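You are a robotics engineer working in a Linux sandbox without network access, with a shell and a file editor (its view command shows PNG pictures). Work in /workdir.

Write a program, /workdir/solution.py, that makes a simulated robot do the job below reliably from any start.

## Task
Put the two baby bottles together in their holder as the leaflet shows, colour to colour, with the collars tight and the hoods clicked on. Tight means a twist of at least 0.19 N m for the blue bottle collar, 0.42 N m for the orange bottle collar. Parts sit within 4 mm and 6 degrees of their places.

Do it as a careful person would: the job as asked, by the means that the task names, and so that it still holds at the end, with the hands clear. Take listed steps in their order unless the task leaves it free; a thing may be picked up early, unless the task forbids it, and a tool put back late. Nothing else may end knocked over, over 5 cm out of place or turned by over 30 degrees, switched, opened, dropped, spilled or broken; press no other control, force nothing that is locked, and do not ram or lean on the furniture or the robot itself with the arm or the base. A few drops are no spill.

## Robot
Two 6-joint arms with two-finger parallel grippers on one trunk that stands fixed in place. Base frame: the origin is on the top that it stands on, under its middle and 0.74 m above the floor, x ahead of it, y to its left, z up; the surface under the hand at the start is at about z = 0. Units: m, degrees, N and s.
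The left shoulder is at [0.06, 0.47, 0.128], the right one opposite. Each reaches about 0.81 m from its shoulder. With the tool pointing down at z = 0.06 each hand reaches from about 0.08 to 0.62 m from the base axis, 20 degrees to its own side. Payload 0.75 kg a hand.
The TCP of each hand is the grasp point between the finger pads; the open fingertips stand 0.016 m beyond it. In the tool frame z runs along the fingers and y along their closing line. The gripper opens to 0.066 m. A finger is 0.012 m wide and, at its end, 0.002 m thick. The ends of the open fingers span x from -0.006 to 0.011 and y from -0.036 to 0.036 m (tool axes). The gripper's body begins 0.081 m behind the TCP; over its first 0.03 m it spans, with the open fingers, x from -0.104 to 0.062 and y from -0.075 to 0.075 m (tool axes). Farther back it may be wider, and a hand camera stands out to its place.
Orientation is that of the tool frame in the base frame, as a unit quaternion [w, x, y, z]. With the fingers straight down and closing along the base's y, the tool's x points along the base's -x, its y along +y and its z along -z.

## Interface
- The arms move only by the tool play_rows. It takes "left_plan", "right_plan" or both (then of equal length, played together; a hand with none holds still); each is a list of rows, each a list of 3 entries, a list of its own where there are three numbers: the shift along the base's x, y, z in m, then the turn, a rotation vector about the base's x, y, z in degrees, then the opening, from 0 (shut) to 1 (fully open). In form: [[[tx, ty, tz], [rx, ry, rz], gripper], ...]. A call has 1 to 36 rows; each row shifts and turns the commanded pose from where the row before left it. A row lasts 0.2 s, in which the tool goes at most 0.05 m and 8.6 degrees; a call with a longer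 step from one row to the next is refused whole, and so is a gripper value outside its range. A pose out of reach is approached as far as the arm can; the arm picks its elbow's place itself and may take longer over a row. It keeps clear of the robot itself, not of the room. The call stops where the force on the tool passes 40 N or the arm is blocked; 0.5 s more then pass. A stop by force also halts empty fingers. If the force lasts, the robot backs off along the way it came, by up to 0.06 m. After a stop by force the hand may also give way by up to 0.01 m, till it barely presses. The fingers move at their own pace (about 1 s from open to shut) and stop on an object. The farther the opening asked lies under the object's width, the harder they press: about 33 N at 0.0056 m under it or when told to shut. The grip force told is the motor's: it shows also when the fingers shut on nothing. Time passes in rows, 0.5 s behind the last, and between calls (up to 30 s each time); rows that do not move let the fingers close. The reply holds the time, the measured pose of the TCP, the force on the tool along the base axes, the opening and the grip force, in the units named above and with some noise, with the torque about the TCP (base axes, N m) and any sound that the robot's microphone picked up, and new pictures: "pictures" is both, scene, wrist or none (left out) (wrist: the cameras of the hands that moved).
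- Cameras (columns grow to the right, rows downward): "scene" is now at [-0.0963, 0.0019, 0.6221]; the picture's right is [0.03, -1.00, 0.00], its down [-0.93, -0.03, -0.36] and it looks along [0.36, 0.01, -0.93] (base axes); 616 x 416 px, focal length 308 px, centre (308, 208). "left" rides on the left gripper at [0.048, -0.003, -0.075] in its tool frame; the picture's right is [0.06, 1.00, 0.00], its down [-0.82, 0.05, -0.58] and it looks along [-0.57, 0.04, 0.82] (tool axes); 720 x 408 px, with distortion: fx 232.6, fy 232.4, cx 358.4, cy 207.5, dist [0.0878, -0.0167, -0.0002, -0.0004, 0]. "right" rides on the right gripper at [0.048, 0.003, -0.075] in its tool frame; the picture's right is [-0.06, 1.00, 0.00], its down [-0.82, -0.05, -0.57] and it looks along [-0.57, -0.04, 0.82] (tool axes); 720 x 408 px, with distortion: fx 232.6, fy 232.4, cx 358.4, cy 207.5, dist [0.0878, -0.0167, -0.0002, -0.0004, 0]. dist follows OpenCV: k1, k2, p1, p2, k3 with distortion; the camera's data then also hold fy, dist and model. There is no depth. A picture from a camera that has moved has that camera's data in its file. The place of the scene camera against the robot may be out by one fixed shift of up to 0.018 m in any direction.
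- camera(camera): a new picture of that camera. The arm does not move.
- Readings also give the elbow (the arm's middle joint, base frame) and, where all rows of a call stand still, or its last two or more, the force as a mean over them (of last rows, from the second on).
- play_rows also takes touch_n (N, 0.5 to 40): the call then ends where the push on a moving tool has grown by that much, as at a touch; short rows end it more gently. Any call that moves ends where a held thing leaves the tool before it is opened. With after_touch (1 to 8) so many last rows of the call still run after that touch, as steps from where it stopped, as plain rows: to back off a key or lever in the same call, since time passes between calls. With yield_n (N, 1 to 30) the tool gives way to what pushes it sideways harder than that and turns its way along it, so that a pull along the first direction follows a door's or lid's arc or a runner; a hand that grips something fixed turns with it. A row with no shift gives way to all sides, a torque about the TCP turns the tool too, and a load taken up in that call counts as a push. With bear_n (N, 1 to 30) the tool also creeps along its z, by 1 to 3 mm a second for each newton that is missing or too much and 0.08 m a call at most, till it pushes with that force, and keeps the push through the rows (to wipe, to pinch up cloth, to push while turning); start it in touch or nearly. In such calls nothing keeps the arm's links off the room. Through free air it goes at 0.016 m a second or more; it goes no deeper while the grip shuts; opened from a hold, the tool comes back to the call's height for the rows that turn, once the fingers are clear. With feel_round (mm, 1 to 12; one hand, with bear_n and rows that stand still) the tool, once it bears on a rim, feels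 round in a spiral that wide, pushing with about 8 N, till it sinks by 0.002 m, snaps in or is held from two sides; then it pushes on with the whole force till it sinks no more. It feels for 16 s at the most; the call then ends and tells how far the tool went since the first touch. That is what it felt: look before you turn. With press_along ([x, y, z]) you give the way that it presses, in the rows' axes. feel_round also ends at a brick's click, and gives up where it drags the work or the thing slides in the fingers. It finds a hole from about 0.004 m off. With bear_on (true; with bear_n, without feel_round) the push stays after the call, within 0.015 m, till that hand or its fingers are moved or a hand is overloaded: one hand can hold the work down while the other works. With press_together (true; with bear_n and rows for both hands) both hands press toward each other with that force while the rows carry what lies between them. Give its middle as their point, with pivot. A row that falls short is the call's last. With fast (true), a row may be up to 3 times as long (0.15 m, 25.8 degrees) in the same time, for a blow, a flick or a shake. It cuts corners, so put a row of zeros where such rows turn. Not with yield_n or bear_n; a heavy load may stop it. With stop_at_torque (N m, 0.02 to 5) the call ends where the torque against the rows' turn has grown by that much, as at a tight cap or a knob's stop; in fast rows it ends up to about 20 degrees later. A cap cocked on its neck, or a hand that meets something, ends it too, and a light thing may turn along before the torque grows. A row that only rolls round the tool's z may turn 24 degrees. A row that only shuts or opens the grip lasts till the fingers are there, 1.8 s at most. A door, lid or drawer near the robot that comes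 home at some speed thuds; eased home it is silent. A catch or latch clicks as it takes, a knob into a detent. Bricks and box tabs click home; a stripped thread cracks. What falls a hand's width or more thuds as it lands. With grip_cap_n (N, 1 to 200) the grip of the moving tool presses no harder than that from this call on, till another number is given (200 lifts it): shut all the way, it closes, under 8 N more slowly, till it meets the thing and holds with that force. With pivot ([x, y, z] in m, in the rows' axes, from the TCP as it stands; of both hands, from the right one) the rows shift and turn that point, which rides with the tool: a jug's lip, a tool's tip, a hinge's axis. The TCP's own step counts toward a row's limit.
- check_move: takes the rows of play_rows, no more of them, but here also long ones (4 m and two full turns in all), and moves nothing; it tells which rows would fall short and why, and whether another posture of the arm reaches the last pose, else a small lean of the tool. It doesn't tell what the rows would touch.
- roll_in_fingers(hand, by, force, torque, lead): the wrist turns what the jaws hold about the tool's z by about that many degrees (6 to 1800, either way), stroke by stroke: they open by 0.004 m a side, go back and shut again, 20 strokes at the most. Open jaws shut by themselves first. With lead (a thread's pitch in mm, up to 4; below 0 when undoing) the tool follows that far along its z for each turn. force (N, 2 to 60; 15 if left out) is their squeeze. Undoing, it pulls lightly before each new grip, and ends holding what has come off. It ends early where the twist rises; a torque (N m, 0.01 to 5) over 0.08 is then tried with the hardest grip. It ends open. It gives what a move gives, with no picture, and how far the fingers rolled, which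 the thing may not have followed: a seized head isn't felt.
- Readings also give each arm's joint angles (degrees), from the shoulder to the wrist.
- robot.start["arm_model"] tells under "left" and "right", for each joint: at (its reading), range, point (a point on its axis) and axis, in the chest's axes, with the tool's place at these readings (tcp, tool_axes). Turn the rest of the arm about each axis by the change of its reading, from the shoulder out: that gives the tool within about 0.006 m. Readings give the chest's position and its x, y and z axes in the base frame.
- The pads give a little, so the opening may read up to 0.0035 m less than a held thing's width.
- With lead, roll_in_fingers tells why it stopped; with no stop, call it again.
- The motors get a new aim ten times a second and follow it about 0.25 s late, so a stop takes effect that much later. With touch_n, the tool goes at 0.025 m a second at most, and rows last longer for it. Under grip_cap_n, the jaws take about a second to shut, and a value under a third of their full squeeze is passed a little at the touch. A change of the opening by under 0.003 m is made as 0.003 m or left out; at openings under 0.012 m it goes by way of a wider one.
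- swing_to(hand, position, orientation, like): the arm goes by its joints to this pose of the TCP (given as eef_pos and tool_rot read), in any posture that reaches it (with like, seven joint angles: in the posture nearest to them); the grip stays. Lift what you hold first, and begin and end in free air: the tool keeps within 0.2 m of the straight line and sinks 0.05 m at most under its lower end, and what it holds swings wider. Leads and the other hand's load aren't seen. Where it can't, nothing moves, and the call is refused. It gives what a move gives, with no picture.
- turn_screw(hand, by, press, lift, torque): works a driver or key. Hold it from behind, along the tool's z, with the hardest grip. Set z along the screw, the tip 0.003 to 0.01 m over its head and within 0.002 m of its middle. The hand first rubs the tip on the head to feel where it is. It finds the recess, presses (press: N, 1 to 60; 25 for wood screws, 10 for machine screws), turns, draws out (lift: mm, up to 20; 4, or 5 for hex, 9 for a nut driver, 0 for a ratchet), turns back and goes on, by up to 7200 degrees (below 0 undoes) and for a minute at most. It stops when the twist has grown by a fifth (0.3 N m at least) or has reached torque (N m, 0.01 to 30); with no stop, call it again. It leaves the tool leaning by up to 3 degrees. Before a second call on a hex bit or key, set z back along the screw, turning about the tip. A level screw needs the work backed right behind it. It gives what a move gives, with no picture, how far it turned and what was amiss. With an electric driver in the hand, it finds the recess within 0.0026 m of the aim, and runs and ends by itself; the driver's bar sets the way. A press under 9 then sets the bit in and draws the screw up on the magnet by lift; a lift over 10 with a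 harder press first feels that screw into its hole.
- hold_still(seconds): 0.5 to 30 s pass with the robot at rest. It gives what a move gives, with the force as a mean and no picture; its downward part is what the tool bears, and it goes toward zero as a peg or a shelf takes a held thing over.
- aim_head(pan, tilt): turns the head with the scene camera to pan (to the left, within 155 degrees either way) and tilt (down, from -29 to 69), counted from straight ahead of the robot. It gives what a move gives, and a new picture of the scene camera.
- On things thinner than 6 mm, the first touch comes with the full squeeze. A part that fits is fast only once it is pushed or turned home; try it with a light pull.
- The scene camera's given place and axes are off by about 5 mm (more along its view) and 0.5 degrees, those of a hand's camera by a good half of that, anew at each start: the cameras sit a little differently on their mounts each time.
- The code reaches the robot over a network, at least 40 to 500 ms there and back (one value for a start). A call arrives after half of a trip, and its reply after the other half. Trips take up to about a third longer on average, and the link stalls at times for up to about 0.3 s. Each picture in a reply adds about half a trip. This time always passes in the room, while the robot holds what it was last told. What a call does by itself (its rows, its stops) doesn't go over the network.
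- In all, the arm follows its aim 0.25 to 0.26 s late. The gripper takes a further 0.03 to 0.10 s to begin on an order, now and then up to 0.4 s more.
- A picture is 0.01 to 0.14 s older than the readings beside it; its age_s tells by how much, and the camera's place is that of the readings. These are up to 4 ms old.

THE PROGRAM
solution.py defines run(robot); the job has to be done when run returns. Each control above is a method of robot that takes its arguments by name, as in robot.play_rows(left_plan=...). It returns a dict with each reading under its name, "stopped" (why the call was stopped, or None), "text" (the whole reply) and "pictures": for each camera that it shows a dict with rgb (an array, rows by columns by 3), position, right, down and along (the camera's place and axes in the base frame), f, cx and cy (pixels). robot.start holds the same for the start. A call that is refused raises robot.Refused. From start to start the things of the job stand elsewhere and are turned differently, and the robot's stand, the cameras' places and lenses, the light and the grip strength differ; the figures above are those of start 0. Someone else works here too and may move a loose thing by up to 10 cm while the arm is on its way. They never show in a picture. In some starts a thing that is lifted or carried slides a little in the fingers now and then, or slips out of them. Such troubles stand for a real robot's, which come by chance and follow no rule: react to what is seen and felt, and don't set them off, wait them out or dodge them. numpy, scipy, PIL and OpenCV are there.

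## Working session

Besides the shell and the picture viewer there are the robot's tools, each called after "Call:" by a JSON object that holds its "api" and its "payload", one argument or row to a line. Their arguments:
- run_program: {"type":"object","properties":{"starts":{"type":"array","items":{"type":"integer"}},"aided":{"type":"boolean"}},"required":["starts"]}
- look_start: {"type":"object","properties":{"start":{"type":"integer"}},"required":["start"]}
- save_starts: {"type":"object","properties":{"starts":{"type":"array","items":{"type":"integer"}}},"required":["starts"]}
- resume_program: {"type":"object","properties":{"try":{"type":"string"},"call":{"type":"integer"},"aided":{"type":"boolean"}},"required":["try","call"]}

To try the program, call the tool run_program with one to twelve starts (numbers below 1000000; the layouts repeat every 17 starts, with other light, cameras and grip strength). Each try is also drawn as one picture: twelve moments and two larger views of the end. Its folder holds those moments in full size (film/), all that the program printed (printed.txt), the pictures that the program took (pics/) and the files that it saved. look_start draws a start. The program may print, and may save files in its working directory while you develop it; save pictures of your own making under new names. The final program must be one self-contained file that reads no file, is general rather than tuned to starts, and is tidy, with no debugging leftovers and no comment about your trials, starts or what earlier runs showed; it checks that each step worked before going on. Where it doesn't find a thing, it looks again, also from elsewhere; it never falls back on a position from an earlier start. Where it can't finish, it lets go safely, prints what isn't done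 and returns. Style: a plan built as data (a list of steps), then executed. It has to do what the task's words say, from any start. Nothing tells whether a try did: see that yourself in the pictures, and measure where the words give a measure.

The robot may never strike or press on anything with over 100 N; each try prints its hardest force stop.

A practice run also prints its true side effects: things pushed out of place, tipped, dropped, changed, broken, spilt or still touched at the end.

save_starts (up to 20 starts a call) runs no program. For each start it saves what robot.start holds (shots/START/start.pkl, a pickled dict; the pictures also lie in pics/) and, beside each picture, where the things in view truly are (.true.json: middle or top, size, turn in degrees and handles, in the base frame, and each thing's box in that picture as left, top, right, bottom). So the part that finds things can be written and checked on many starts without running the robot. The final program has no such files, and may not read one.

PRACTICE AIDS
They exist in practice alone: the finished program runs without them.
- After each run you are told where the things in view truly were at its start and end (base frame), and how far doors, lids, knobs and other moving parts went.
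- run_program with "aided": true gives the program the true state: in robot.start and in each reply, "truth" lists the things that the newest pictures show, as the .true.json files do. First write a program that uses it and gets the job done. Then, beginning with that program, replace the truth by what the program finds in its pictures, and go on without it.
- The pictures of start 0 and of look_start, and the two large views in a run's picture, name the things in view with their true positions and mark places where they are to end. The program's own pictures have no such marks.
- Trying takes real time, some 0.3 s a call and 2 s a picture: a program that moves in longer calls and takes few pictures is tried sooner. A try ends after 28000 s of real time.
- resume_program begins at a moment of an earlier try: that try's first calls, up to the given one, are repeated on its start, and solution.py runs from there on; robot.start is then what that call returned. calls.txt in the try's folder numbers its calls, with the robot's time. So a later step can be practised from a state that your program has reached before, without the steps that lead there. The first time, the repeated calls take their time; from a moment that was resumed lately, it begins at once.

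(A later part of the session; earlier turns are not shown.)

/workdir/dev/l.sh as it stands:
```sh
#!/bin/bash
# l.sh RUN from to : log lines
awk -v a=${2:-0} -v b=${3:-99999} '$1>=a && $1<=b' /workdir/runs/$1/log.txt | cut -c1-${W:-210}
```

```bash
cd /workdir && grep -n "STEP" runs/024_start1/log.txt; W=230 dev/l.sh 024_start1 310 470 | grep -v settle
```

```text
1:0 STEP survey table pics 0 t 0 cpu 0.3944
21:23 STEP fit blue bottle pics 11 t 42.2 cpu 5.164
41:47 STEP fit orange bottle pics 17 t 100.4 cpu 7.128
62:75 STEP fit handle ring pics 23 t 110.7 cpu 8.99
83:102 STEP fit blue teat pics 29 t 110.7 cpu 10.71
101:126 STEP fit orange teat pics 35 t 271 cpu 12.84
119:150 STEP fit blue collar pics 41 t 280 cpu 15.27
143:179 STEP screw blue collar pics 49 t 280 cpu 17.69
178:239 STEP tighten blue collar pics 55 t 280 cpu 20.72
191:258 STEP fit orange collar pics 58 t 280 cpu 21.73
213:284 STEP screw orange collar pics 64 t 280 cpu 24.98
246:339 STEP align handle ring pics 74 t 280 cpu 30.17
274:373 STEP tighten orange collar pics 87 t 280 cpu 36.04
350:520 STEP tighten orange collar pics 103 t 971.1 cpu 42.24
312   twist 80 0.06 j6 0.1406 other -0.04 F [-0.51, -2.47, 14.06] [185.2, -160.9, 135.1] ('obbott', 0.063, -151.0, 0) ('ohring', 0.084, -94.0, 0) ('obcoll', 0.124, 73.0, 0)
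314   twist 160 0.09 j6 0.1944 other 0 F [-0.12, -0.25, 16.44] [187.7, -160.7, 134.2] ('obbott', 0.063, -153.0, 0) ('ohring', 0.084, -95.0, 0) ('obcoll', 0.123, -6.0, 0)
316   twist 240 0.14 j6 0.1381 other 0.01 F [2.81, 5.63, 19.41] [188.2, -162.1, 133.3] ('obbott', 0.063, -154.0, 0) ('ohring', 0.084, -97.0, 0) ('obcoll', 0.122, -87.0, 0)
321 look right n=7 oteat 0.98 [1.2, -0.8, 0.0] t0.6/0; ocoll 1.00 [0.6, -1.3, 0.6] t0.7/0; hring 0.73 [0.3, -1.5, 0.2] t0.4/0 yaw1.1; bcoll 1.00 [-0.8, -1.2, 0.2] t0.2/0 
322 look right n=7 oteat 0.98 [1.2, -0.8, 0.1] t0.6/0; ocoll 1.00 [0.6, -1.3, 0.6] t0.7/0; hring 0.87 [0.9, -1.3, 0.3] t0.3/0 yaw0.6; bcoll 1.00 [-0.7, -1.1, 0.2] t0.2/0 
325 closed orange collar 0.0489
328   twist 27 0.12 j6 0.1491 other 0.02 F [-0.85, -2.51, 13.88] [185.1, -162.3, 133.7] ('obbott', 0.063, -155.0, 0) ('ohring', 0.084, -98.0, 0) ('obcoll', 0.122, -113.0, 1)
330   twist 54 0.12 j6 0.1224 other 0.02 F [-0.68, -2.57, 13.58] [185.3, -161.9, 133.3] ('obbott', 0.063, -156.0, 0) ('ohring', 0.084, -99.0, 0) ('obcoll', 0.121, -140.0, 1)
332   twist 81 0.09 j6 0.1684 other 0 F [-1.84, -5.36, 13.6] [186.0, -161.6, 133.2] ('obbott', 0.063, -157.0, 0) ('ohring', 0.084, -100.0, 0) ('obcoll', 0.121, -167.0, 0)
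334   twist 108 0.15 j6 0.179 other -0.04 F [-0.3, -1.26, 15.66] [186.5, -161.6, 132.9] ('obbott', 0.063, -157.0, 0) ('ohring', 0.084, -100.0, 0) ('obcoll', 0.121, 166.0, 0)
338 look right n=8 oteat 0.78 [0.5, -0.5, 0.2] t0.4/0; ocoll 1.00 [1.0, -1.2, -0.2] t0.5/0; hring 0.94 [0.6, -1.3, 0.3] t0.6/0 yaw0.3; bteat 1.00 [-0.8, -1.1, -0.0] t0.1/0; bcoll 0.94 [-1.0, -1.6, 0.1] t0.2/0 
339 look right n=8 oteat 0.81 [0.6, -0.5, 0.2] t0.4/0; ocoll 1.00 [1.0, -1.3, -0.1] t0.6/0; hring 0.93 [0.7, -1.3, 0.2] t0.6/0 yaw0.3; bteat 0.89 [-0.8, -1.1, -0.1] t0.1/0; bcoll 0.94 [-0.9, -1.6, 0.1] t0.2/0 
339 confirm orange collar [-0.1, 0.1, 1.4] 0.7135
339 STEP align handle ring pics 74 t 280 cpu 30.17
339 handles -11.25
339 go right [0.187, -0.161, 0.172] ways [0.0] ends 0.01836 0.02224
341 look right n=10 oteat 0.81 [0.4, -0.6, 0.3] t0.4/0; ocoll 1.00 [1.0, -1.1, -1.2] t0.2/0; hring 0.96 [0.4, -1.2, 0.3] t0.5/0 yaw0.3; bteat 1.00 [-0.9, -1.1, -0.1] t0.2/0; bcoll 0.88 [-1.1, -1.6, 0.0] t0.2/0 
343 look right n=10 oteat 0.84 [0.4, -1.0, 0.1] t0.4/0; ocoll 1.00 [1.1, -1.5, -0.1] t0.6/0; hring 0.99 [0.4, -1.3, -0.1] t0.2/0 yaw0.4; bteat 1.00 [-0.7, -1.2, -0.1] t0.2/0; bcoll 0.97 [-0.9, -1.6, -0.0] t0.2/0 
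344 look right n=10 oteat 0.85 [0.4, -0.8, -0.0] t0.3/0; ocoll 1.00 [1.1, -1.5, -0.1] t0.6/0; hring 1.00 [0.5, -1.2, -0.2] t0.1/0 yaw0.4; bteat 0.98 [-0.6, -1.1, -0.2] t0.2/0; bcoll 0.93 [-0.8, -1.5, -0.1] t0.2/0 
346 closed orange collar 0.0489
350 look right n=10 oteat 0.91 [0.4, -0.8, -0.1] t0.2/0; ocoll 1.00 [1.0, -1.5, 0.0] t0.8/0; hring 1.00 [0.4, -1.3, -0.3] t0.7/0 yaw0.2; bteat 1.00 [-0.7, -1.3, -0.2] t0.2/0; bcoll 0.96 [-0.9, -1.7, -0.1] t0.2/0 
351 look right n=10 oteat 0.90 [0.4, -0.9, -0.1] t0.2/0; ocoll 1.00 [1.0, -1.6, 0.0] t0.8/0; hring 1.00 [0.4, -1.3, -0.2] t0.8/0 yaw0.2; bteat 1.00 [-0.7, -1.3, -0.3] t0.1/0; bcoll 0.96 [-0.9, -1.7, -0.1] t0.2/0 
351 handles -9.371
353 look right n=10 oteat 1.00 [0.2, -0.7, -0.2] t0.2/0; ocoll 1.00 [0.9, -1.4, 0.2] t0.8/0; hring 0.99 [0.3, -1.1, -0.4] t0.3/0 yaw0.2; bteat 1.00 [-0.8, -1.0, -0.3] t0.1/0; bcoll 0.98 [-1.0, -1.4, -0.2] t0.2/0 
354 look right n=10 oteat 1.00 [0.2, -0.7, -0.2] t0.2/0; ocoll 1.00 [0.9, -1.4, 0.1] t0.7/0; hring 1.00 [0.3, -1.1, -0.4] t0.2/0 yaw0.2; bteat 1.00 [-0.8, -1.0, -0.3] t0.1/0; bcoll 0.98 [-1.0, -1.4, -0.2] t0.2/0 
356 closed orange collar 0.0492
360 look right n=10 oteat 0.88 [0.5, -0.9, -0.2] t0.2/0; ocoll 1.00 [1.1, -1.6, 0.2] t0.9/0; hring 1.00 [0.5, -1.3, -0.4] t0.3/0 yaw0.6; bteat 1.00 [-0.8, -1.1, -0.3] t0.1/0; bcoll 0.96 [-1.0, -1.5, -0.2] t0.2/0 
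361 look right n=10 oteat 0.96 [0.4, -1.0, -0.2] t0.2/0; ocoll 0.98 [1.0, -1.7, 0.2] t0.9/0; hring 1.00 [0.5, -1.4, -0.5] t0.3/0 yaw0.6; bteat 1.00 [-0.8, -1.2, -0.3] t0.1/0; bcoll 0.96 [-1.0, -1.7, -0.2] t0.2/0 
361 handles -2.959
363 look right n=10 oteat 1.00 [0.4, -0.9, -0.1] t0.2/0; ocoll 1.00 [1.1, -1.5, 0.2] t1.0/0; hring 1.00 [0.4, -1.3, -0.5] t0.3/0 yaw0.7; bteat 0.92 [-0.8, -1.1, -0.4] t0.1/0; bcoll 0.98 [-0.9, -1.6, -0.2] t0.2/0 
364 look right n=10 oteat 1.00 [0.4, -0.8, -0.1] t0.2/0; ocoll 1.00 [1.1, -1.5, 0.2] t1.0/0; hring 1.00 [0.4, -1.3, -0.6] t0.3/0 yaw0.7; bteat 0.92 [-0.8, -1.1, -0.4] t0.1/0; bcoll 0.98 [-0.9, -1.5, -0.2] t0.2/0 
368 closed orange collar 0.0486
372 look right n=10 oteat 0.96 [0.4, -1.3, -0.1] t0.1/0; ocoll 1.00 [1.0, -1.0, 0.1] t1.0/0; hring 1.00 [0.2, -0.7, -0.5] t0.3/0 yaw0.3; bteat 1.00 [-0.9, -1.1, -0.4] t0.1/0; bcoll 0.96 [-1.1, -1.5, -0.3] t0.1/0 
373 look right n=10 oteat 0.91 [0.3, -1.3, -0.1] t0.1/0; ocoll 1.00 [1.0, -1.0, 0.1] t1.1/0; hring 1.00 [0.2, -0.7, -0.5] t0.3/0 yaw0.2; bteat 1.00 [-0.9, -1.1, -0.4] t0.1/0; bcoll 0.96 [-1.1, -1.6, -0.3] t0.1/0 
373 handles -0.285
373 STEP tighten orange collar pics 87 t 280 cpu 36.04
373 go right [0.3, -0.43, 0.268] ways [15.0, 15.0, 12.1, 0.0] ends 0.007077 0.1672
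375 look scene n=10 bbott 0.60; mug 0.68 
375 steadier 8.964 right 0 75 [30.0, -68.7, 20.0]
376 go right [0.187, -0.214, 0.085] ways [31.5, 28.0, 3.3, 30.4, 30.4, 31.2, 31.4, 31.4, 31.6, 31.6] ends 0.1682 0.0182
380 look right n=6 hring 0.98 [0.4, -0.8, -0.6] t0.3/0 yaw0.2; obott 0.98 [1.0, -1.4, -0.1] t0.1/0; ocoll 0.91 [1.2, -1.2, 0.1] t1.0/0; oteat 1.00 [0.6, -1.5, 0.0] t0.1/0; hold 0.86 [-0.2, -1.6, 0.1] t0.4/0 
383 look right n=5 obott 0.68 [1.3, -1.4, -0.2] t0.0/0; hring 0.70 [0.6, -1.0, -0.6] t0.3/0 yaw0.3; ocoll 0.65 [1.4, -1.3, 0.0] t0.8/0; hold 0.78 [-0.1, -1.7, 0.1] t0.4/0 
386 closed orange bottle 0.0519
386 go left [0.185, -0.16, 0.174] ways [16.7, 14.8, 14.8, 0.0] ends 0.1661 0.02288
389 look left n=4 oteat 0.95 [0.9, -1.9, -0.3] t0.2/0; ocoll 0.82 [1.4, -1.9, -0.0] t1.3/0; hring 0.65 [1.6, -1.6, -0.7] t0.3/0 yaw1.3 
392 look left n=5 oteat 0.78 [0.2, -1.0, -0.5] t0.2/0; ocoll 0.79 [0.7, -1.1, -0.0] t2.8/0; hring 0.99 [0.7, -0.5, -0.8] t0.5/0 yaw0.9; obott 1.00 [0.2, -0.9, -0.6] t0.4/0 
393 look left n=5 oteat 0.78 [0.2, -0.9, -0.6] t0.2/0; ocoll 0.80 [0.6, -1.0, -0.1] t3.0/0; hring 0.99 [0.6, -0.4, -0.8] t0.5/0 yaw0.9; obott 0.97 [0.1, -0.9, -0.6] t0.4/0 
399 closed orange collar 0.0486
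402   twist 3 0.1 j6 -0.04991 other -0.01 F [1.85, -11.63, 5.27] [184.4, -157.3, 133.0] ('obbott', 0.064, -147.0, 0) ('ohring', 0.085, -89.0, 0) ('obcoll', 0.121, -174.0, 0)
404   twist 6 0.08 j6 -0.05833 other -0.01 F [3.29, -20.2, 9.45] [184.7, -157.2, 133.0] ('obbott', 0.064, -147.0, 0) ('ohring', 0.085, -89.0, 0) ('obcoll', 0.121, -177.0, 0)
406   twist 9 0.08 j6 -0.1671 other -0.04 F [3.6, -20.88, 8.23] [184.8, -157.1, 133.0] ('obbott', 0.064, -147.0, 0) ('ohring', 0.085, -89.0, 0) ('obcoll', 0.121, -180.0, 0)
408   twist 12 0.07 j6 -0.1948 other -0.04 F [1.11, -10.06, 3.96] [184.9, -156.9, 133.0] ('obbott', 0.064, -146.0, 0) ('ohring', 0.085, -89.0, 0) ('obcoll', 0.121, 177.0, 0)
410   twist 15 0.05 j6 -0.1291 other -0.02 F [0.81, -6.56, 2.17] [184.7, -156.6, 133.0] ('obbott', 0.064, -146.0, 0) ('ohring', 0.085, -89.0, 0) ('obcoll', 0.121, 174.0, 0)
412   twist 18 0.09 j6 -0.1686 other -0.2 F [-1.56, 3.78, -0.3] [184.5, -156.3, 133.1] ('obbott', 0.064, -146.0, 1) ('ohring', 0.085, -89.0, 1) ('obcoll', 0.121, 171.0, 1)
414   twist 20 0.1 j6 -0.105 other -0.18 F [-3.84, 15.67, 0.29] [184.5, -156.2, 133.1] ('obbott', 0.064, -146.0, 1) ('ohring', 0.085, -89.0, 1) ('obcoll', 0.121, 169.0, 0)
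418 look left n=5 oteat 0.77 [0.5, -1.1, -0.5] t0.3/0; ocoll 0.83 [1.0, -1.2, -0.1] t2.8/0; hring 0.99 [0.1, -0.7, -0.8] t0.2/0 yaw0.1; obott 0.94 [-0.2, -0.4, -0.6] t0.4/0 
419 look left n=5 oteat 0.85 [0.5, -1.1, -0.5] t0.3/0; ocoll 0.86 [1.0, -1.1, -0.0] t2.8/0; hring 0.99 [0.2, -0.7, -0.8] t0.1/0 yaw0.1; obott 1.00 [-0.2, -0.3, -0.6] t0.4/0 
423 closed orange collar 0.0486
426   twist 3 0.07 j6 -0.1334 other -0.13 F [1.84, -12.99, 6.28] [184.3, -157.4, 134.5] ('obbott', 0.064, -146.0, 0) ('ohring', 0.085, -89.0, 0) ('obcoll', 0.121, 166.0, 0)
428   twist 6 0.06 j6 -0.06218 other -0.14 F [3.36, -19.96, 7.88] [184.3, -157.2, 134.4] ('obbott', 0.064, -146.0, 0) ('ohring', 0.085, -89.0, 0) ('obcoll', 0.121, 162.0, 0)
430   twist 9 0.06 j6 -0.09459 other -0.1 F [1.96, -12.97, 4.27] [184.3, -157.0, 134.5] ('obbott', 0.064, -146.0, 0) ('ohring', 0.085, -89.0, 0) ('obcoll', 0.121, 160.0, 0)
432   twist 12 0.06 j6 -0.04473 other -0.11 F [0.77, -6.35, 1.24] [184.4, -156.9, 134.7] ('obbott', 0.064, -146.0, 0) ('ohring', 0.085, -89.0, 0) ('obcoll', 0.121, 156.0, 0)
434   twist 15 0.09 j6 0.02881 other -0.08 F [-1.2, 4.01, 0.34] [184.1, -156.6, 134.8] ('obbott', 0.064, -146.0, 1) ('ohring', 0.085, -89.0, 1) ('obcoll', 0.121, 153.0, 1)
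436   twist 18 0.09 j6 -0.03065 other -0.08 F [-2.44, 8.16, -0.02] [184.0, -156.0, 134.7] ('obbott', 0.064, -146.0, 1) ('ohring', 0.085, -89.0, 1) ('obcoll', 0.121, 150.0, 1)
438   twist 20 0.08 j6 -0.04046 other -0.04 F [-2.38, 8.23, 0.6] [184.2, -155.7, 134.6] ('obbott', 0.064, -146.0, 1) ('ohring', 0.085, -89.0, 1) ('obcoll', 0.121, 148.0, 1)
443 look left n=5 oteat 0.83 [0.8, -0.2, -0.4] t0.8/1; ocoll 0.79 [0.3, -0.2, -0.3] t2.5/1; hring 0.99 [0.6, -0.2, -0.7] t0.6/1 yaw0.1; obott 1.00 [0.1, -0.1, -0.5] t0.9/1 
444 look left n=5 oteat 0.81 [0.8, -0.1, -0.4] t0.8/1; ocoll 0.77 [0.3, -0.2, -0.3] t2.7/1; hring 0.99 [0.6, -0.2, -0.6] t0.6/1 yaw0.1; obott 1.00 [0.1, -0.0, -0.4] t0.9/1 
447 closed orange collar 0.0486
450   twist 3 0.08 j6 -0.07327 other -0.11 F [1.74, -11.62, 5.78] [183.5, -156.1, 132.4] ('obbott', 0.064, -146.0, 1) ('ohring', 0.085, -89.0, 1) ('obcoll', 0.121, 145.0, 1)
452   twist 6 0.1 j6 -0.0265 other -0.09 F [2.55, -16.93, 7.4] [183.7, -155.9, 132.4] ('obbott', 0.064, -146.0, 1) ('ohring', 0.085, -89.0, 1) ('obcoll', 0.121, 142.0, 1)
454   twist 9 0.06 j6 -0.1067 other -0.1 F [1.82, -12.71, 4.92] [183.8, -155.9, 132.4] ('obbott', 0.064, -146.0, 1) ('ohring', 0.085, -89.0, 1) ('obcoll', 0.121, 139.0, 1)
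456   twist 12 0.09 j6 -0.03802 other -0.05 F [0.5, -3.59, 1.66] [183.7, -155.8, 132.5] ('obbott', 0.064, -146.0, 1) ('ohring', 0.085, -89.0, 1) ('obcoll', 0.121, 136.0, 1)
458   twist 15 0.04 j6 0.02545 other -0.09 F [-0.72, 1.83, 0.15] [183.6, -155.5, 132.5] ('obbott', 0.064, -146.0, 1) ('ohring', 0.085, -89.0, 1) ('obcoll', 0.121, 132.0, 1)
460   twist 18 0.06 j6 0.008218 other -0.08 F [-2.81, 9.33, 0.19] [183.6, -155.2, 132.3] ('obbott', 0.064, -146.0, 1) ('ohring', 0.085, -89.0, 1) ('obcoll', 0.121, 129.0, 1)
462   twist 20 0.07 j6 -0.0002661 other -0.12 F [-3.61, 12.45, -0.12] [183.5, -154.7, 132.4] ('obbott', 0.064, -146.0, 2) ('ohring', 0.085, -89.0, 2) ('obcoll', 0.121, 127.0, 2)
466 look left n=5 oteat 0.80 [1.0, -1.3, -0.4] t1.4/2; ocoll 0.79 [0.4, -0.4, -0.5] t2.6/2; hring 1.00 [0.6, -0.9, -0.6] t1.2/2 yaw0.3; obott 0.98 [0.2, -1.0, -0.4] t1.5/2 
467 look left n=5 oteat 0.88 [0.9, -1.2, -0.4] t1.5/2; ocoll 0.82 [0.4, -0.3, -0.5] t2.6/2; hring 1.00 [0.7, -0.9, -0.6] t1.3/2 yaw0.3; obott 1.00 [0.2, -1.0, -0.4] t1.6/2 
469 closed orange collar 0.0489
```

```bash
cd /workdir && for s in 1 2 3; do echo == $s; awk '/STEP screw blue/{f=1} /STEP fit orange collar/{f=0} f' runs/024_start$s/log.txt | grep -E "twist|turner|STEP|steadier|confirm" | cut -c1-170 | tail -16; done; for s in 2 3; do echo == $s orange; awk '/STEP screw orange/{f=1} /STEP fit blue hood/{f=0} f' runs/024_start$s/log.txt | grep -E "twist|turner|STEP|steadier|confirm|handles" | cut -c1-200 | tail -22; done
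```

```text
== 1
219   twist 27 0.04 j6 0.1691 other 0 F [1.11, 1.66, 16.52] [183.7, -42.6, 134.1] ('bbbott', 0.063, 131.0, 0) ('bbcoll', 0.121, 130.0, 0)
221   twist 54 0.07 j6 0.1252 other -0.02 F [0.63, 0.64, 15.58] [183.5, -42.1, 133.8] ('bbbott', 0.063, 131.0, 0) ('bbcoll', 0.121, 103.0, 0)
223   twist 81 0.08 j6 0.1848 other 0 F [0.17, -1.51, 14.69] [183.9, -41.4, 133.4] ('bbbott', 0.063, 130.0, 0) ('bbcoll', 0.12, 76.0, 0)
225   twist 108 0.09 j6 0.1536 other -0.06 F [-1.38, -6.15, 14.07] [184.4, -41.2, 133.1] ('bbbott', 0.063, 130.0, 0) ('bbcoll', 0.12, 49.0, 0)
227   twist 135 0.05 j6 0.1404 other 0.01 F [-1.18, -4.81, 14.51] [184.9, -41.5, 133.0] ('bbbott', 0.063, 129.0, 0) ('bbcoll', 0.12, 22.0, 0)
229   twist 162 0.08 j6 0.1289 other -0.01 F [-0.31, -2.06, 15.57] [185.4, -41.6, 132.6] ('bbbott', 0.063, 129.0, 0) ('bbcoll', 0.12, -5.0, 0)
231   twist 189 0.09 j6 0.1691 other 0.05 F [-0.2, -1.15, 15.57] [185.7, -41.8, 132.4] ('bbbott', 0.063, 128.0, 0) ('bbcoll', 0.119, -32.0, 0)
233   twist 216 0.05 j6 0.1765 other 0.03 F [2.33, 7.3, 18.83] [185.7, -42.0, 132.2] ('bbbott', 0.063, 128.0, 0) ('bbcoll', 0.119, -59.0, 0)
235   twist 243 0.17 j6 0.2352 other -0.01 F [2.39, 7.1, 20.37] [185.7, -42.5, 131.6] ('bbbott', 0.063, 126.0, 0) ('bbcoll', 0.119, -86.0, 0)
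239 confirm blue collar [0.068, 0.105, 0.453] 0.4036
239 STEP tighten blue collar pics 55 t 280 cpu 20.72
248   twist 5 0.15 j6 0.2743 other 0 F [1.17, 1.21, 26.5] [184.0, -41.0, 130.9] ('bbbott', 0.063, 125.0, 0) ('bbcoll', 0.119, -89.0, 0)
250   twist 10 0.17 j6 0.301 other 0 F [1.51, 2.16, 26.22] [184.0, -41.0, 130.7] ('bbbott', 0.063, 123.0, 0) ('bbcoll', 0.119, -94.0, 0)
252   twist 15 0.26 j6 0.3106 other 0.02 F [2.14, 3.75, 28.87] [184.1, -41.0, 130.7] ('bbbott', 0.063, 121.0, 0) ('bbcoll', 0.118, -99.0, 0)
254   twist 20 0.29 j6 0.3067 other -0.02 F [2.14, 4.34, 29.65] [184.3, -41.2, 130.6] ('bbbott', 0.063, 118.0, 0) ('bbcoll', 0.118, -104.0, 0)
258 confirm blue collar [0.044, 0.185, 0.399] 0.02948
== 2
269 confirm blue collar [0.377, -0.042, -0.062] 0.2821
269 STEP tighten blue collar pics 55 t 607.6 cpu 22.21
279   twist 5 0.13 j6 -0.2813 other 0 F [0.79, -4.05, 29.42] [151.6, 106.9, 129.4] ('bbbott', 0.063, 63.0, 0) ('bbcoll', 0.118, 141.0, 0)
281   twist 10 0.17 j6 -0.2851 other 0 F [-0.1, -2.73, 28.52] [151.6, 107.0, 129.2] ('bbbott', 0.063, 61.0, 0) ('bbcoll', 0.118, 136.0, 0)
283   twist 15 0.17 j6 -0.3132 other 0 F [-0.84, 1.28, 26.59] [151.5, 107.3, 129.1] ('bbbott', 0.063, 58.0, 0) ('bbcoll', 0.118, 131.0, 0)
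285   twist 20 0.2 j6 -0.3251 other 0.04 F [-0.26, 0.58, 27.25] [151.5, 107.3, 128.9] ('bbbott', 0.063, 55.0, 0) ('bbcoll', 0.118, 126.0, 0)
287   twist 25 0.18 j6 -0.3279 other -0.01 F [-0.81, 1.5, 26.49] [151.5, 107.5, 128.8] ('bbbott', 0.063, 52.0, 0) ('bbcoll', 0.118, 122.0, 0)
289   twist 30 0.18 j6 -0.3171 other 0.01 F [-0.6, 0.12, 26.02] [151.3, 107.4, 128.0] ('bbbott', 0.063, 49.0, 0) ('bbcoll', 0.118, 118.0, 0)
291   twist 35 0.14 j6 -0.3289 other 0.02 F [1.53, -6.16, 31.48] [151.1, 107.0, 127.6] ('bbbott', 0.063, 46.0, 0) ('bbcoll', 0.118, 114.0, 0)
293   twist 40 0.17 j6 -0.3606 other 0.03 F [-0.41, 0.62, 26.96] [151.0, 107.0, 127.5] ('bbbott', 0.063, 43.0, 0) ('bbcoll', 0.118, 110.0, 0)
295   twist 45 0.2 j6 -0.3963 other 0.03 F [0.82, -4.32, 29.78] [150.8, 107.0, 127.5] ('bbbott', 0.063, 39.0, 0) ('bbcoll', 0.118, 105.0, 0)
297   twist 50 0.19 j6 -0.4088 other -0.02 F [1.14, -6.13, 31.77] [150.9, 106.8, 127.2] ('bbbott', 0.063, 35.0, 0) ('bbcoll', 0.118, 100.0, 0)
299   twist 55 0.25 j6 -0.4282 other 0.02 F [1.05, -4.79, 30.47] [150.9, 106.9, 127.1] ('bbbott', 0.063, 30.0, 0) ('bbcoll', 0.118, 96.0, 0)
301   twist 60 0.26 j6 -0.4276 other 0.02 F [0.92, -4.55, 30.14] [150.9, 107.1, 127.1] ('bbbott', 0.063, 25.0, 0) ('bbcoll', 0.118, 91.0, 0)
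303   twist 65 0.27 j6 -0.4365 other -0.04 F [-0.04, 0.1, 28.8] [150.6, 107.2, 127.1] ('bbbott', 0.063, 20.0, 0) ('bbcoll', 0.118, 86.0, 0)
307 confirm blue collar [0.343, -0.008, -0.231] 0.3486
== 3
255   twist 108 0.18 j6 -0.2111 other -0.02 F [-1.43, 3.99, 14.89] [165.1, 31.3, 132.1] ('bbbott', 0.063, -179.0, 0) ('bbcoll', 0.119, -85.0, 0)
259 confirm blue collar [-0.007, 0.197, -0.204] 0.4777
259 STEP tighten blue collar pics 55 t 474.4 cpu 19.51
268   twist 5 0.2 j6 -0.2424 other -0.02 F [-0.45, -0.78, 27.35] [164.5, 30.9, 131.0] ('bbbott', 0.063, 179.0, 0) ('bbcoll', 0.118, -89.0, 0)
270   twist 10 0.11 j6 -0.2379 other 0 F [0.28, -4.14, 29.18] [164.4, 31.0, 130.9] ('bbbott', 0.063, 176.0, 0) ('bbcoll', 0.118, -94.0, 0)
272   twist 15 0.09 j6 -0.2827 other 0.01 F [0.82, -6.03, 29.97] [164.4, 30.9, 130.8] ('bbbott', 0.063, 174.0, 0) ('bbcoll', 0.118, -98.0, 0)
274   twist 20 0.21 j6 -0.2797 other -0.06 F [0.35, -2.96, 28.68] [164.3, 31.0, 130.7] ('bbbott', 0.063, 171.0, 0) ('bbcoll', 0.118, -103.0, 0)
276   twist 25 0.18 j6 -0.2383 other -0.04 F [0.65, -5.18, 29.48] [164.1, 31.1, 130.6] ('bbbott', 0.063, 168.0, 0) ('bbcoll', 0.118, -108.0, 0)
278   twist 30 0.17 j6 -0.2734 other 0 F [0.89, -6.39, 30.46] [163.9, 30.7, 130.5] ('bbbott', 0.063, 165.0, 0) ('bbcoll', 0.118, -113.0, 0)
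280   twist 35 0.14 j6 -0.2806 other -0.06 F [1.44, -8.99, 29.29] [163.8, 31.2, 129.5] ('bbbott', 0.063, 162.0, 0) ('bbcoll', 0.118, -116.0, 0)
282   twist 40 0.16 j6 -0.2761 other 0.02 F [1.41, -9.31, 29.46] [163.2, 31.2, 128.5] ('bbbott', 0.063, 159.0, 0) ('bbcoll', 0.118, -119.0, 0)
284   twist 45 0.13 j6 -0.2423 other -0.01 F [1.31, -8.39, 28.5] [163.2, 31.5, 127.5] ('bbbott', 0.063, 156.0, 0) ('bbcoll', 0.118, -122.0, 0)
286   twist 50 0.17 j6 -0.2754 other -0.02 F [0.19, -3.68, 27.9] [163.2, 31.7, 127.2] ('bbbott', 0.063, 152.0, 0) ('bbcoll', 0.118, -126.0, 0)
288   twist 55 0.19 j6 -0.2874 other 0.02 F [0.56, -4.9, 29.61] [162.8, 31.7, 127.2] ('bbbott', 0.063, 147.0, 0) ('bbcoll', 0.118, -131.0, 0)
290   twist 60 0.27 j6 -0.3942 other -0.01 F [0.32, -5.14, 29.39] [162.7, 31.7, 127.1] ('bbbott', 0.063, 143.0, 0) ('bbcoll', 0.118, -135.0, 0)
294 confirm blue collar [0.086, 0.262, -0.374] 0.2357
== 2 orange
593   twist 21 0.01 j6 -0.06832 other -0.06 F [0.99, -6.84, 5.52] [166.0, -11.9, 129.9] ('obbott', 0.064, -69.0, 1) ('ohring', 0.085, -83.0, 1) ('obcoll', 0.119, 24.0, 1)
595   twist 24 0.05 j6 -0.04642 other -0.02 F [-1.34, 1.07, 1.61] [166.0, -11.8, 129.8] ('obbott', 0.064, -69.0, 1) ('ohring', 0.085, -83.0, 1) ('obcoll', 0.119, 21.0, 1)
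597   twist 27 0.01 j6 0.009139 other -0.03 F [2.2, -9.74, 6.69] [166.3, -11.8, 129.8] ('obbott', 0.064, -69.0, 1) ('ohring', 0.085, -83.0, 1) ('obcoll', 0.119, 18.0, 1)
599   twist 30 0.05 j6 -0.06213 other -0.01 F [-0.35, -0.39, 3.74] [166.2, -11.8, 129.6] ('obbott', 0.064, -69.0, 1) ('ohring', 0.085, -83.0, 1) ('obcoll', 0.119, 15.0, 1)
601   twist 33 0.07 j6 -0.05802 other -0.04 F [-1.58, 4.0, 0.81] [166.4, -11.6, 129.5] ('obbott', 0.064, -69.0, 1) ('ohring', 0.085, -83.0, 1) ('obcoll', 0.119, 12.0, 1)
603   twist 36 0.02 j6 -0.05055 other -0.03 F [0.71, -6.33, 5.08] [166.2, -11.7, 129.5] ('obbott', 0.064, -69.0, 1) ('ohring', 0.085, -83.0, 1) ('obcoll', 0.119, 9.0, 1)
605   twist 39 0.09 j6 -0.05074 other -0.06 F [-3.12, 6.78, 0.19] [166.2, -11.4, 129.6] ('obbott', 0.064, -69.0, 1) ('ohring', 0.085, -83.0, 1) ('obcoll', 0.119, 6.0, 1)
607   twist 42 0.06 j6 -0.112 other -0.04 F [-2.08, 3.55, 1.4] [165.9, -11.4, 129.6] ('obbott', 0.064, -69.0, 1) ('ohring', 0.085, -83.0, 1) ('obcoll', 0.119, 3.0, 1)
609   twist 45 0.14 j6 -0.08505 other -0.05 F [-3.44, 8.56, 0.14] [165.4, -11.0, 129.7] ('obbott', 0.064, -69.0, 1) ('ohring', 0.085, -83.0, 1) ('obcoll', 0.119, 0.0, 1)
611   twist 48 0.13 j6 -0.06294 other -0.03 F [-3.32, 6.84, 0.02] [165.3, -10.8, 129.9] ('obbott', 0.064, -69.0, 1) ('ohring', 0.085, -83.0, 1) ('obcoll', 0.119, -3.0, 1)
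613   twist 51 0.06 j6 -0.02708 other 0 F [-3.61, 8.16, 0.04] [165.5, -10.5, 129.9] ('obbott', 0.064, -69.0, 1) ('ohring', 0.085, -83.0, 1) ('obcoll', 0.12, -6.0, 1)
615   twist 54 0.1 j6 -0.08931 other -0.08 F [-3.41, 7.96, 0.16] [165.1, -10.5, 129.9] ('obbott', 0.064, -69.0, 1) ('ohring', 0.085, -83.0, 1) ('obcoll', 0.12, -9.0, 1)
617   twist 57 0.06 j6 -0.007716 other 0 F [-4.03, 9.05, 0.13] [165.4, -10.3, 129.9] ('obbott', 0.065, -69.0, 2) ('ohring', 0.086, -83.0, 2) ('obcoll', 0.12, -12.0, 2)
619   twist 60 0.08 j6 -0.05283 other -0.05 F [-4.14, 10.57, 0.21] [165.3, -10.2, 129.9] ('obbott', 0.065, -69.0, 2) ('ohring', 0.086, -83.0, 2) ('obcoll', 0.12, -15.0, 2)
632   twist 3 0.07 j6 -0.1108 other -0.08 F [-0.05, -2.29, 3.1] [165.5, -9.8, 130.7] ('obbott', 0.066, -69.0, 2) ('ohring', 0.086, -83.0, 2) ('obcoll', 0.121, -17.0, 2)
634   twist 6 0.04 j6 -0.1089 other -0.06 F [2.23, -10.91, 6.71] [165.4, -10.0, 129.7] ('obbott', 0.065, -69.0, 2) ('ohring', 0.086, -83.0, 2) ('obcoll', 0.12, -20.0, 2)
636   twist 9 0.16 j6 -0.1967 other -0.07 F [1.86, -11.45, 8.56] [166.0, -10.2, 129.4] ('obbott', 0.064, -69.0, 2) ('ohring', 0.085, -83.0, 2) ('obcoll', 0.119, -23.0, 2)
638   twist 12 0.25 j6 -0.3448 other -0.19 F [2.07, -12.26, 9.73] [166.1, -10.3, 129.3] ('obbott', 0.064, -69.0, 2) ('ohring', 0.085, -83.0, 2) ('obcoll', 0.119, -25.0, 2)
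640   twist 15 0.37 j6 -0.459 other -0.35 F [1.72, -10.64, 8.52] [166.8, -10.5, 129.1] ('obbott', 0.064, -69.0, 2) ('ohring', 0.085, -83.0, 2) ('obcoll', 0.119, -27.0, 2)
642   twist 18 0.53 j6 -0.5739 other -0.42 F [1.36, -10.73, 7.88] [167.7, -10.3, 129.3] ('obbott', 0.064, -69.0, 2) ('ohring', 0.085, -83.0, 2) ('obcoll', 0.119, -29.0, 2)
644   twist 21 0.68 j6 -0.7436 other -0.49 F [-0.73, -1.75, 2.47] [167.8, -10.3, 129.3] ('obbott', 0.064, -69.0, 2) ('ohring', 0.085, -83.0, 2) ('obcoll', 0.119, -32.0, 2)
652 confirm orange collar [0.002, 0.002, -0.081] 0.8543
== 3 orange
340   twist 160 0.03 j6 0.05522 other 0 F [1.06, 2.92, 19.19] [187.5, -85.1, 137.5] ('obbott', 0.063, 173.0, 0) ('ohring', 0.084, -81.0, 0) ('obcoll', 0.124, -85.0, 0)
342   twist 240 0.11 j6 0.04732 other 0 F [1.26, 4.15, 18.91] [188.3, -86.7, 136.5] ('obbott', 0.063, 171.0, 0) ('ohring', 0.084, -83.0, 0) ('obcoll', 0.123, -165.0, 0)
344   twist 310 0.09 j6 0.04801 other -0.02 F [1.66, 3.17, 16.91] [187.1, -87.8, 135.8] ('obbott', 0.063, 170.0, 0) ('ohring', 0.084, -84.0, 0) ('obcoll', 0.123, 125.0, 0)
356   twist 80 0.1 j6 0.0879 other 0 F [1.19, 3.02, 15.55] [186.0, -86.8, 133.5] ('obbott', 0.063, 168.0, 0) ('ohring', 0.084, -86.0, 0) ('obcoll', 0.122, 46.0, 0)
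358   twist 160 0.03 j6 0.0161 other -0.02 F [-0.18, -1.72, 14.96] [187.4, -86.7, 132.5] ('obbott', 0.063, 166.0, 0) ('ohring', 0.084, -88.0, 0) ('obcoll', 0.121, -35.0, 0)
360   twist 240 0.06 j6 0.04531 other 0.02 F [0.24, -0.61, 16.36] [188.0, -87.6, 131.5] ('obbott', 0.063, 165.0, 0) ('ohring', 0.084, -90.0, 0) ('obcoll', 0.12, -114.0, 0)
362   twist 310 0.12 j6 0.06458 other 0.02 F [1.25, 3.14, 16.77] [187.1, -88.8, 130.6] ('obbott', 0.063, 163.0, 0) ('ohring', 0.084, -91.0, 0) ('obcoll', 0.119, 176.0, 0)
376   twist 27 0.1 j6 0.03425 other -0.02 F [-1.08, -4.76, 14.66] [185.0, -88.7, 131.8] ('obbott', 0.063, 162.0, 0) ('ohring', 0.084, -92.0, 0) ('obcoll', 0.119, 149.0, 0)
378   twist 54 0.1 j6 0.06332 other 0 F [0.19, -1.3, 16.31] [184.9, -88.3, 131.5] ('obbott', 0.063, 161.0, 0) ('ohring', 0.084, -93.0, 0) ('obcoll', 0.119, 122.0, 0)
380   twist 81 0.08 j6 0.0518 other -0.01 F [0.31, -0.53, 15.32] [185.2, -87.9, 131.2] ('obbott', 0.063, 160.0, 0) ('ohring', 0.084, -94.0, 0) ('obcoll', 0.119, 95.0, 0)
382   twist 108 0.14 j6 0.09519 other 0.02 F [-1.57, -5.42, 14.15] [186.1, -87.6, 131.1] ('obbott', 0.063, 159.0, 0) ('ohring', 0.084, -95.0, 0) ('obcoll', 0.118, 69.0, 0)
387 confirm orange collar [-0.466, 0.587, -0.475] 1.173
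387 STEP align handle ring pics 74 t 569.6 cpu 28.27
387 handles -16.81
400 handles 0.03527
400 STEP tighten orange collar pics 79 t 569.6 cpu 31.17
402 steadier 4.679 right 0 75 [20.0, -27.3, 100.0]
425   twist 3 0.35 j6 -0.274 other -0.28 F [2.99, -14.93, 9.24] [185.9, -84.0, 130.6] ('obbott', 0.064, 175.0, 0) ('ohring', 0.085, -79.0, 0) ('obcoll', 0.119, 84.0, 0)
427   twist 6 0.48 j6 -0.4353 other -0.37 F [3.06, -16.13, 9.42] [186.0, -84.0, 130.6] ('obbott', 0.064, 175.0, 1) ('ohring', 0.085, -79.0, 1) ('obcoll', 0.119, 82.0, 1)
429   twist 9 0.58 j6 -0.5006 other -0.43 F [2.7, -16.9, 9.12] [186.5, -83.6, 130.5] ('obbott', 0.064, 175.0, 1) ('ohring', 0.085, -79.0, 1) ('obcoll', 0.119, 79.0, 1)
431   twist 12 0.66 j6 -0.6777 other -0.65 F [2.72, -14.42, 9.29] [187.0, -83.4, 130.5] ('obbott', 0.064, 175.0, 1) ('ohring', 0.085, -79.0, 1) ('obcoll', 0.119, 78.0, 1)
439 confirm orange collar [-0.082, 0.331, -0.29] 0.878
```

```bash
cd /workdir
W=250 dev/l.sh 024_start3 440 590 | grep -v "  settle"
```

```text
441 go right [0.3, -0.43, 0.268] ways [32.8, 20.7, 3.7, 5.2, 23.6, 24.8, 23.8, 23.8, 25.2, 25.2] ends 0.0156 0.1672
445 look scene n=8  
445 offer blue hood 0.0004696 left pitch 0 spot None
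446 go left [0.244, 0.272, 0.082] ways [0.0] ends 0.166 0.02766
448 look left n=1 bhood 0.72 [2.1, 0.8, -0.1] t0.0/0 
451 look left n=1 bhood 0.73 [2.0, 0.7, -0.1] t0.0/0 
453 closed blue hood 0.0464
455 go left [0.164, 0.029, 0.192] ways [7.7, 1.8, 0.0] ends 0.05626 0.01162
457 look left n=5 bhood 0.85 [1.4, 1.1, 0.6] t0.5/1; bcoll 0.93 [1.8, -0.5, 0.1] t0.9/0 
461 look left n=5 bhood 0.52 [0.8, 1.9, 0.3] t0.4/1; bcoll 0.73 [1.6, -0.7, 0.2] t0.9/0; oteat 0.97 [0.8, 0.4, -0.3] t1.3/0; ocoll 1.00 [1.3, 1.3, 0.8] t1.2/0 
461 look left n=5 bhood 0.68 [0.2, 3.5, 1.9] t0.5/1; bcoll 0.68 [1.5, -0.8, 0.3] t0.9/0; oteat 1.00 [0.8, 0.4, -0.4] t1.2/0; ocoll 1.00 [1.3, 1.3, 0.8] t1.2/0 
461 look left n=5 bhood 0.71 [0.2, 4.2, 2.5] t2.5/1; bcoll 0.67 [1.5, -0.8, 0.4] t1.0/0; oteat 0.97 [0.8, 0.4, -0.4] t1.2/0; ocoll 1.00 [1.3, 1.2, 0.7] t1.1/0 
465 lower -2 left 2.439 off [0.4, -2.1]
467 look left n=6 bhood 0.64 [0.8, 4.3, 2.8] t0.7/15; bcoll 0.65 [1.4, -0.6, 0.5] t0.9/0; oteat 0.95 [0.8, 0.4, -0.4] t1.2/0; ocoll 1.00 [1.2, 1.3, 0.7] t1.1/0; hring 1.00 [0.9, 0.2, -0.6] t0.5/0 yaw0.1 
467 look left n=5 bhood 0.72 [0.7, 4.3, 2.9] t2.9/15; bcoll 0.80 [1.3, -0.5, 0.6] t0.9/0; oteat 0.95 [0.8, 0.5, -0.4] t1.2/0; ocoll 1.00 [1.2, 1.3, 0.7] t1.1/0 
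467 look left n=5 bhood 0.77 [0.5, 3.6, 2.6] t9.1/15; bcoll 0.80 [1.2, -0.4, 0.7] t1.1/0; oteat 0.97 [0.8, 0.5, -0.4] t1.2/0; ocoll 1.00 [1.2, 1.4, 0.6] t1.0/0 
470 lower -2 left 1.304 off [-0.1, -2.2]
473 look left n=6 bhood 0.18 [-5.5, 14.6, 1.6] t0.7/23; bcoll 1.00 [1.3, 2.7, 0.3] t0.8/0; oteat 0.92 [0.5, 3.6, -0.4] t1.2/0; ocoll 1.00 [0.9, 4.3, 0.6] t1.1/0; bbott 0.97 [1.1, 3.4, 0.1] t0.7/0 
474 look left n=7 bhood 0.38 [-3.2, 14.4, 2.1] t2.9/23; bcoll 1.00 [1.2, 3.0, 0.2] t0.8/0; oteat 0.92 [0.4, 3.8, -0.5] t1.2/0; ocoll 0.96 [0.8, 4.6, 0.5] t1.1/0; hring 0.65 [0.5, 3.5, -0.7] t0.6/0 yaw-0.1; bbott 0.97 [1.0, 3.6, 0.0] t0.6/0 
474 PRINT fit blue hood: the blue hood is not where it was
478 STEP fit blue hood pics 95 t 856.4 cpu 39.62
478 go left [0.3, 0.43, 0.268] ways [4.1, 4.1, 4.1, 0.0] ends 0.01277 0.1672
481 look scene n=8 bhood 0.26 [-3.0, 12.6, 1.9] t3.0/23 
481 offer blue hood 0.005963 left pitch 0 spot None
482 go left [0.167, 0.029, 0.205] ways [0.0] ends 0.1666 0.02603
484 look left n=8 bhood 0.91 [1.8, 1.4, 1.6] t7.5/23; bcoll 0.98 [1.8, 0.0, 0.0] t0.6/0 
488 look left n=8 bhood 0.92 [1.6, 1.6, 0.9] t9.1/23; bcoll 0.85 [1.5, 0.6, 0.1] t0.5/0; oteat 0.97 [1.0, 1.1, -0.1] t1.4/0; ocoll 1.00 [1.4, 1.8, 0.9] t1.3/0; hring 1.00 [1.1, 0.6, -0.2] t0.7/0 yaw0.1 
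490 closed blue hood 0.05
492 go left [0.164, 0.029, 0.194] ways [0.0] ends 0.004987 0.01116
494 look left n=6 bhood 0.69 [1.0, 2.4, 0.7] t0.7/15; bcoll 0.79 [1.6, 0.1, 0.2] t0.9/0 
494 look left n=6 bhood 0.73 [1.1, 3.0, 0.9] t0.6/15; bcoll 0.80 [1.5, 0.0, 0.3] t1.1/0; bbott 0.68 
494 look left n=6 bhood 0.71 [1.2, 3.0, 0.9] t1.0/15; bcoll 0.83 [1.5, -0.0, 0.4] t1.3/0; bbott 0.67 
497 look left n=6 bhood 0.79 [1.6, 2.1, 1.0] t2.2/16; oteat 0.97 [0.9, 1.0, -0.2] t1.3/0; ocoll 1.00 [1.3, 1.7, 0.8] t1.2/0; hring 1.00 [1.1, 0.5, -0.3] t0.7/0 yaw0.1 
500 lower -2 left -0.5128 off [0.591, -0.61]
503 look left n=8 bhood 0.89 [1.4, 0.9, -0.4] t0.4/0; oteat 0.97 [0.9, 0.9, -0.2] t1.3/0; ocoll 1.00 [1.3, 1.6, 0.8] t1.2/0; hring 1.00 [1.1, 0.5, -0.3] t0.7/0 yaw0.1 
504 confirm blue hood [0.9, -0.1, -0.1] 0.9725
504 STEP click blue hood pics 101 t 905.8 cpu 43.21
504 go left [0.164, 0.026, 0.198] ways [0.0] ends 0.01853 0.02161
506 look left n=7 bhood 0.82 [1.3, 0.7, -0.6] t0.7/0 
509 press 4 [4.2, -13.9, 9.0] [0.059, -0.293, 0.19] []
510 press 7 [0.3, -3.9, 6.0] [-0.084, 0.293, 0.127] []
511 press 10 [-1.8, 7.0, 5.4] [-0.3, 0.8, 0.0] []
512 press 13 [1.9, -9.6, 15.8] [-0.086, 0.384, -0.034] []
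513 press 16 [0.5, -1.9, 14.9] [-0.107, 0.454, -0.208] []
514    !! ['heard: snap']
514 press 19 [1.0, -6.3, 19.7] [-0.4, 0.7, -1.0] ['heard: snap']
518 look left n=7 bhood 0.80 [1.4, 1.7, 1.0] t0.3/0 
518 confirm blue hood [0.8, -0.0, 0.6] 0.8176
518 STEP fit orange hood pics 103 t 924 cpu 44.02
518 go left [0.3, 0.43, 0.268] ways [2.1, 2.1, 2.1, 0.9, 0.0] ends 0.02353 0.1672
521 look scene n=7  
521 offer orange hood 6.156e-06 right pitch 0 spot None
522 go right [0.063, -0.206, 0.082] ways [0.0] ends 0.1674 0.02766
524 look right n=3 ohood 0.99 [0.2, 1.1, -0.0] t0.0/0 
527 look right n=2 ohood 0.96 [0.2, 0.9, -0.0] t0.0/0 
531 closed orange hood 0.0464
533 go right [0.189, -0.081, 0.191] ways [13.9, 6.1, 0.0] ends 0.05749 0.01138
535 look right n=8 ohood 0.99 [1.0, -0.2, 0.2] t1.2/1; ocoll 1.00 [1.6, 1.0, 0.5] t0.8/0; hring 1.00 [1.2, 0.4, -0.4] t0.3/0 yaw0.2; bhood 0.79 [1.6, 0.6, 0.2] t0.4/0 
538 look right n=8 ohood 0.47 [0.5, -0.1, 0.6] t1.0/1; hring 0.99 [1.1, 0.5, -0.6] t0.3/0 yaw0.2; bhood 1.00 [1.6, 0.6, 0.3] t0.4/0; bcoll 0.94 [1.5, 0.6, 0.1] t0.6/0 
538 look right n=8 ohood 0.67 [-0.2, -1.3, 1.9] t0.9/1; hring 1.00 [1.1, 0.5, -0.6] t0.3/0 yaw0.2; bhood 1.00 [1.6, 0.6, 0.3] t0.4/0; bcoll 0.94 [1.5, 0.6, 0.1] t0.6/0 
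538 look right n=8 ohood 0.71 [-0.3, -1.4, 2.1] t0.8/1; hring 1.00 [1.1, 0.5, -0.6] t0.2/0 yaw0.2; bhood 1.00 [1.6, 0.6, 0.3] t0.4/0; bcoll 0.94 [1.5, 0.6, 0.1] t0.6/0 
540 lower -2 left 2.695 off [-0.1, 1.2]
542 look right n=7 ohood 0.71 [-0.7, -1.5, 2.1] t1.2/2; ocoll 0.92 [0.6, 0.9, 0.3] t0.6/0; bhood 0.96 [1.6, 0.6, 0.3] t0.4/0; bcoll 0.88 [1.5, 0.5, 0.1] t0.6/0 
542 look right n=7 ohood 0.71 [-0.7, -1.6, 2.2] t1.2/2; ocoll 0.91 [0.7, 0.9, 0.4] t0.6/0; bhood 0.96 [1.6, 0.5, 0.2] t0.5/0; bcoll 0.88 [1.5, 0.5, 0.0] t0.6/0 
542 look right n=7 ohood 0.68 [-0.7, -1.6, 2.2] t1.5/2; ocoll 0.89 [0.7, 0.8, 0.4] t0.6/0; bhood 0.96 [1.6, 0.5, 0.2] t0.5/0; bcoll 0.88 [1.5, 0.5, 0.0] t0.6/0 
550 lower -2 left 2.078 off [0.2, 0.9]
552 look right n=8 ohood 0.71 [-0.3, -2.4, 2.4] t0.9/2; ocoll 0.78 [0.9, -0.1, -0.6] t0.5/0; bhood 0.93 [1.6, 0.6, 0.1] t0.5/0; bcoll 0.94 [1.5, 0.6, -0.0] t0.6/0 
552 look right n=8 ohood 0.79 [-0.4, -2.7, 2.7] t0.7/2; ocoll 0.88 [0.9, -0.1, -0.6] t0.5/0; bhood 0.93 [1.6, 0.7, 0.1] t0.5/0; bcoll 0.94 [1.5, 0.6, -0.1] t0.6/0 
558 lower -2 left 3.075 off [0.4, 0.8]
560 look right n=8 ohood 0.74 [-0.1, -2.2, 2.6] t0.5/2; ocoll 0.89 [0.8, 0.9, 0.4] t0.5/0; bhood 0.93 [1.6, 0.7, 0.1] t0.5/0; bcoll 0.94 [1.5, 0.6, -0.1] t0.6/0 
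560 look right n=8 ohood 0.74 [-0.1, -2.1, 2.5] t0.8/2; ocoll 0.88 [0.8, 0.9, 0.4] t0.5/0; bhood 0.93 [1.6, 0.7, 0.1] t0.5/0; bcoll 0.94 [1.5, 0.6, -0.1] t0.5/0 
560 look right n=8 ohood 0.71 [-0.2, -2.2, 2.6] t1.5/2; ocoll 0.88 [0.8, 0.9, 0.4] t0.5/0; bhood 0.93 [1.6, 0.7, 0.0] t0.5/0; bcoll 0.94 [1.5, 0.6, -0.1] t0.5/0 
562 lower -2 left 2.164 off [0.8, 4.0]
564 look right n=8 ohood 0.22 [-2.5, -6.7, 1.0] t0.7/20; ocoll 0.88 [0.8, 0.9, 0.4] t0.4/0; bhood 0.93 [1.6, 0.7, 0.0] t0.6/0; bcoll 0.94 [1.5, 0.6, -0.1] t0.5/0; bbott 0.65 
564 look right n=8 ohood 0.68 [-2.2, -5.8, 3.4] t3.7/20; ocoll 0.85 [0.8, 0.9, 0.4] t0.4/0; bhood 0.93 [1.6, 0.7, -0.0] t0.6/0; bcoll 0.94 [1.5, 0.6, -0.1] t0.5/0 
564 look right n=7 ohood 0.82 [-1.7, -4.9, 3.3] t11.6/20; bhood 0.93 [1.7, 0.8, -0.0] t0.6/0; bcoll 0.94 [1.5, 0.6, -0.2] t0.5/0 
570 lower -2 left 2.628 off [-1.3, -2.3]
572 look right n=7 ohood 0.81 [-0.8, -3.3, 1.2] t0.8/2; ocoll 0.93 [0.7, 1.0, 0.4] t0.4/0; bhood 0.74 [1.7, 0.8, 0.0] t0.6/0; bcoll 1.00 [1.6, 0.7, -0.1] t0.5/0; obott 1.00 [0.5, 0.8, -0.7] t0.6/0 
576 lower -2 left 3.249 off [0.9, 6.7]
578 look right n=7 ohood 0.55 [-2.0, -6.8, 1.1] t0.5/15; ocoll 0.90 [0.9, 0.1, 0.4] t0.4/0; bhood 0.85 [1.8, 0.9, 0.0] t0.6/0; bcoll 1.00 [1.7, 0.8, -0.1] t0.5/0; obott 1.00 [0.6, -0.1, -0.7] t0.6/0 
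578 look right n=7 ohood 0.57 [-2.0, -6.5, 0.4] t2.4/15; ocoll 0.89 [0.9, 0.1, 0.4] t0.4/0; bhood 0.81 [1.9, 1.0, 0.0] t0.6/0; bcoll 1.00 [1.7, 0.8, -0.1] t0.6/0; obott 1.00 [0.7, -0.0, -0.7] t0.6/0 
578 look right n=7 ohood 0.62 [-1.6, -5.5, 0.2] t7.5/15; ocoll 0.94 [0.9, 0.1, 0.4] t0.4/0; bhood 0.81 [1.9, 1.0, 0.1] t0.6/0; bcoll 1.00 [1.8, 0.9, -0.1] t0.6/0; obott 1.00 [0.7, -0.0, -0.6] t0.6/0 
581 lower -2 left 2.272 off [-0.1, 2.2]
583 look right n=5 ohood 0.51 [-1.6, -5.4, 0.3] t1.2/10; ocoll 0.80 [0.9, 0.1, 0.5] t0.4/0; obott 1.00 [0.7, -0.0, -0.6] t0.6/0 
583 look right n=6 ohood 0.49 [-1.4, -5.4, -0.5] t2.9/10; ocoll 0.79 [0.9, 0.1, 0.5] t0.4/0; bhood 0.63 [2.0, 0.0, 0.1] t0.6/0; obott 1.00 [0.8, -0.0, -0.6] t0.6/0 
583 look right n=6 ohood 0.47 [-1.3, -5.3, -0.8] t4.5/10; ocoll 0.85 [0.9, 0.1, 0.5] t0.4/0; bhood 0.63 [2.0, 0.1, 0.1] t0.6/0; obott 1.00 [0.8, -0.0, -0.6] t0.6/0 
585 lower -2 left 3.245 off [1.1, 1.4]
586 PRINT fit orange hood: the orange hood does not go in
590 go right [0.302, 0.003, 0.05] ways [12.3, 6.9, 2.2, 0.0] ends 0.01308 0.02826
```

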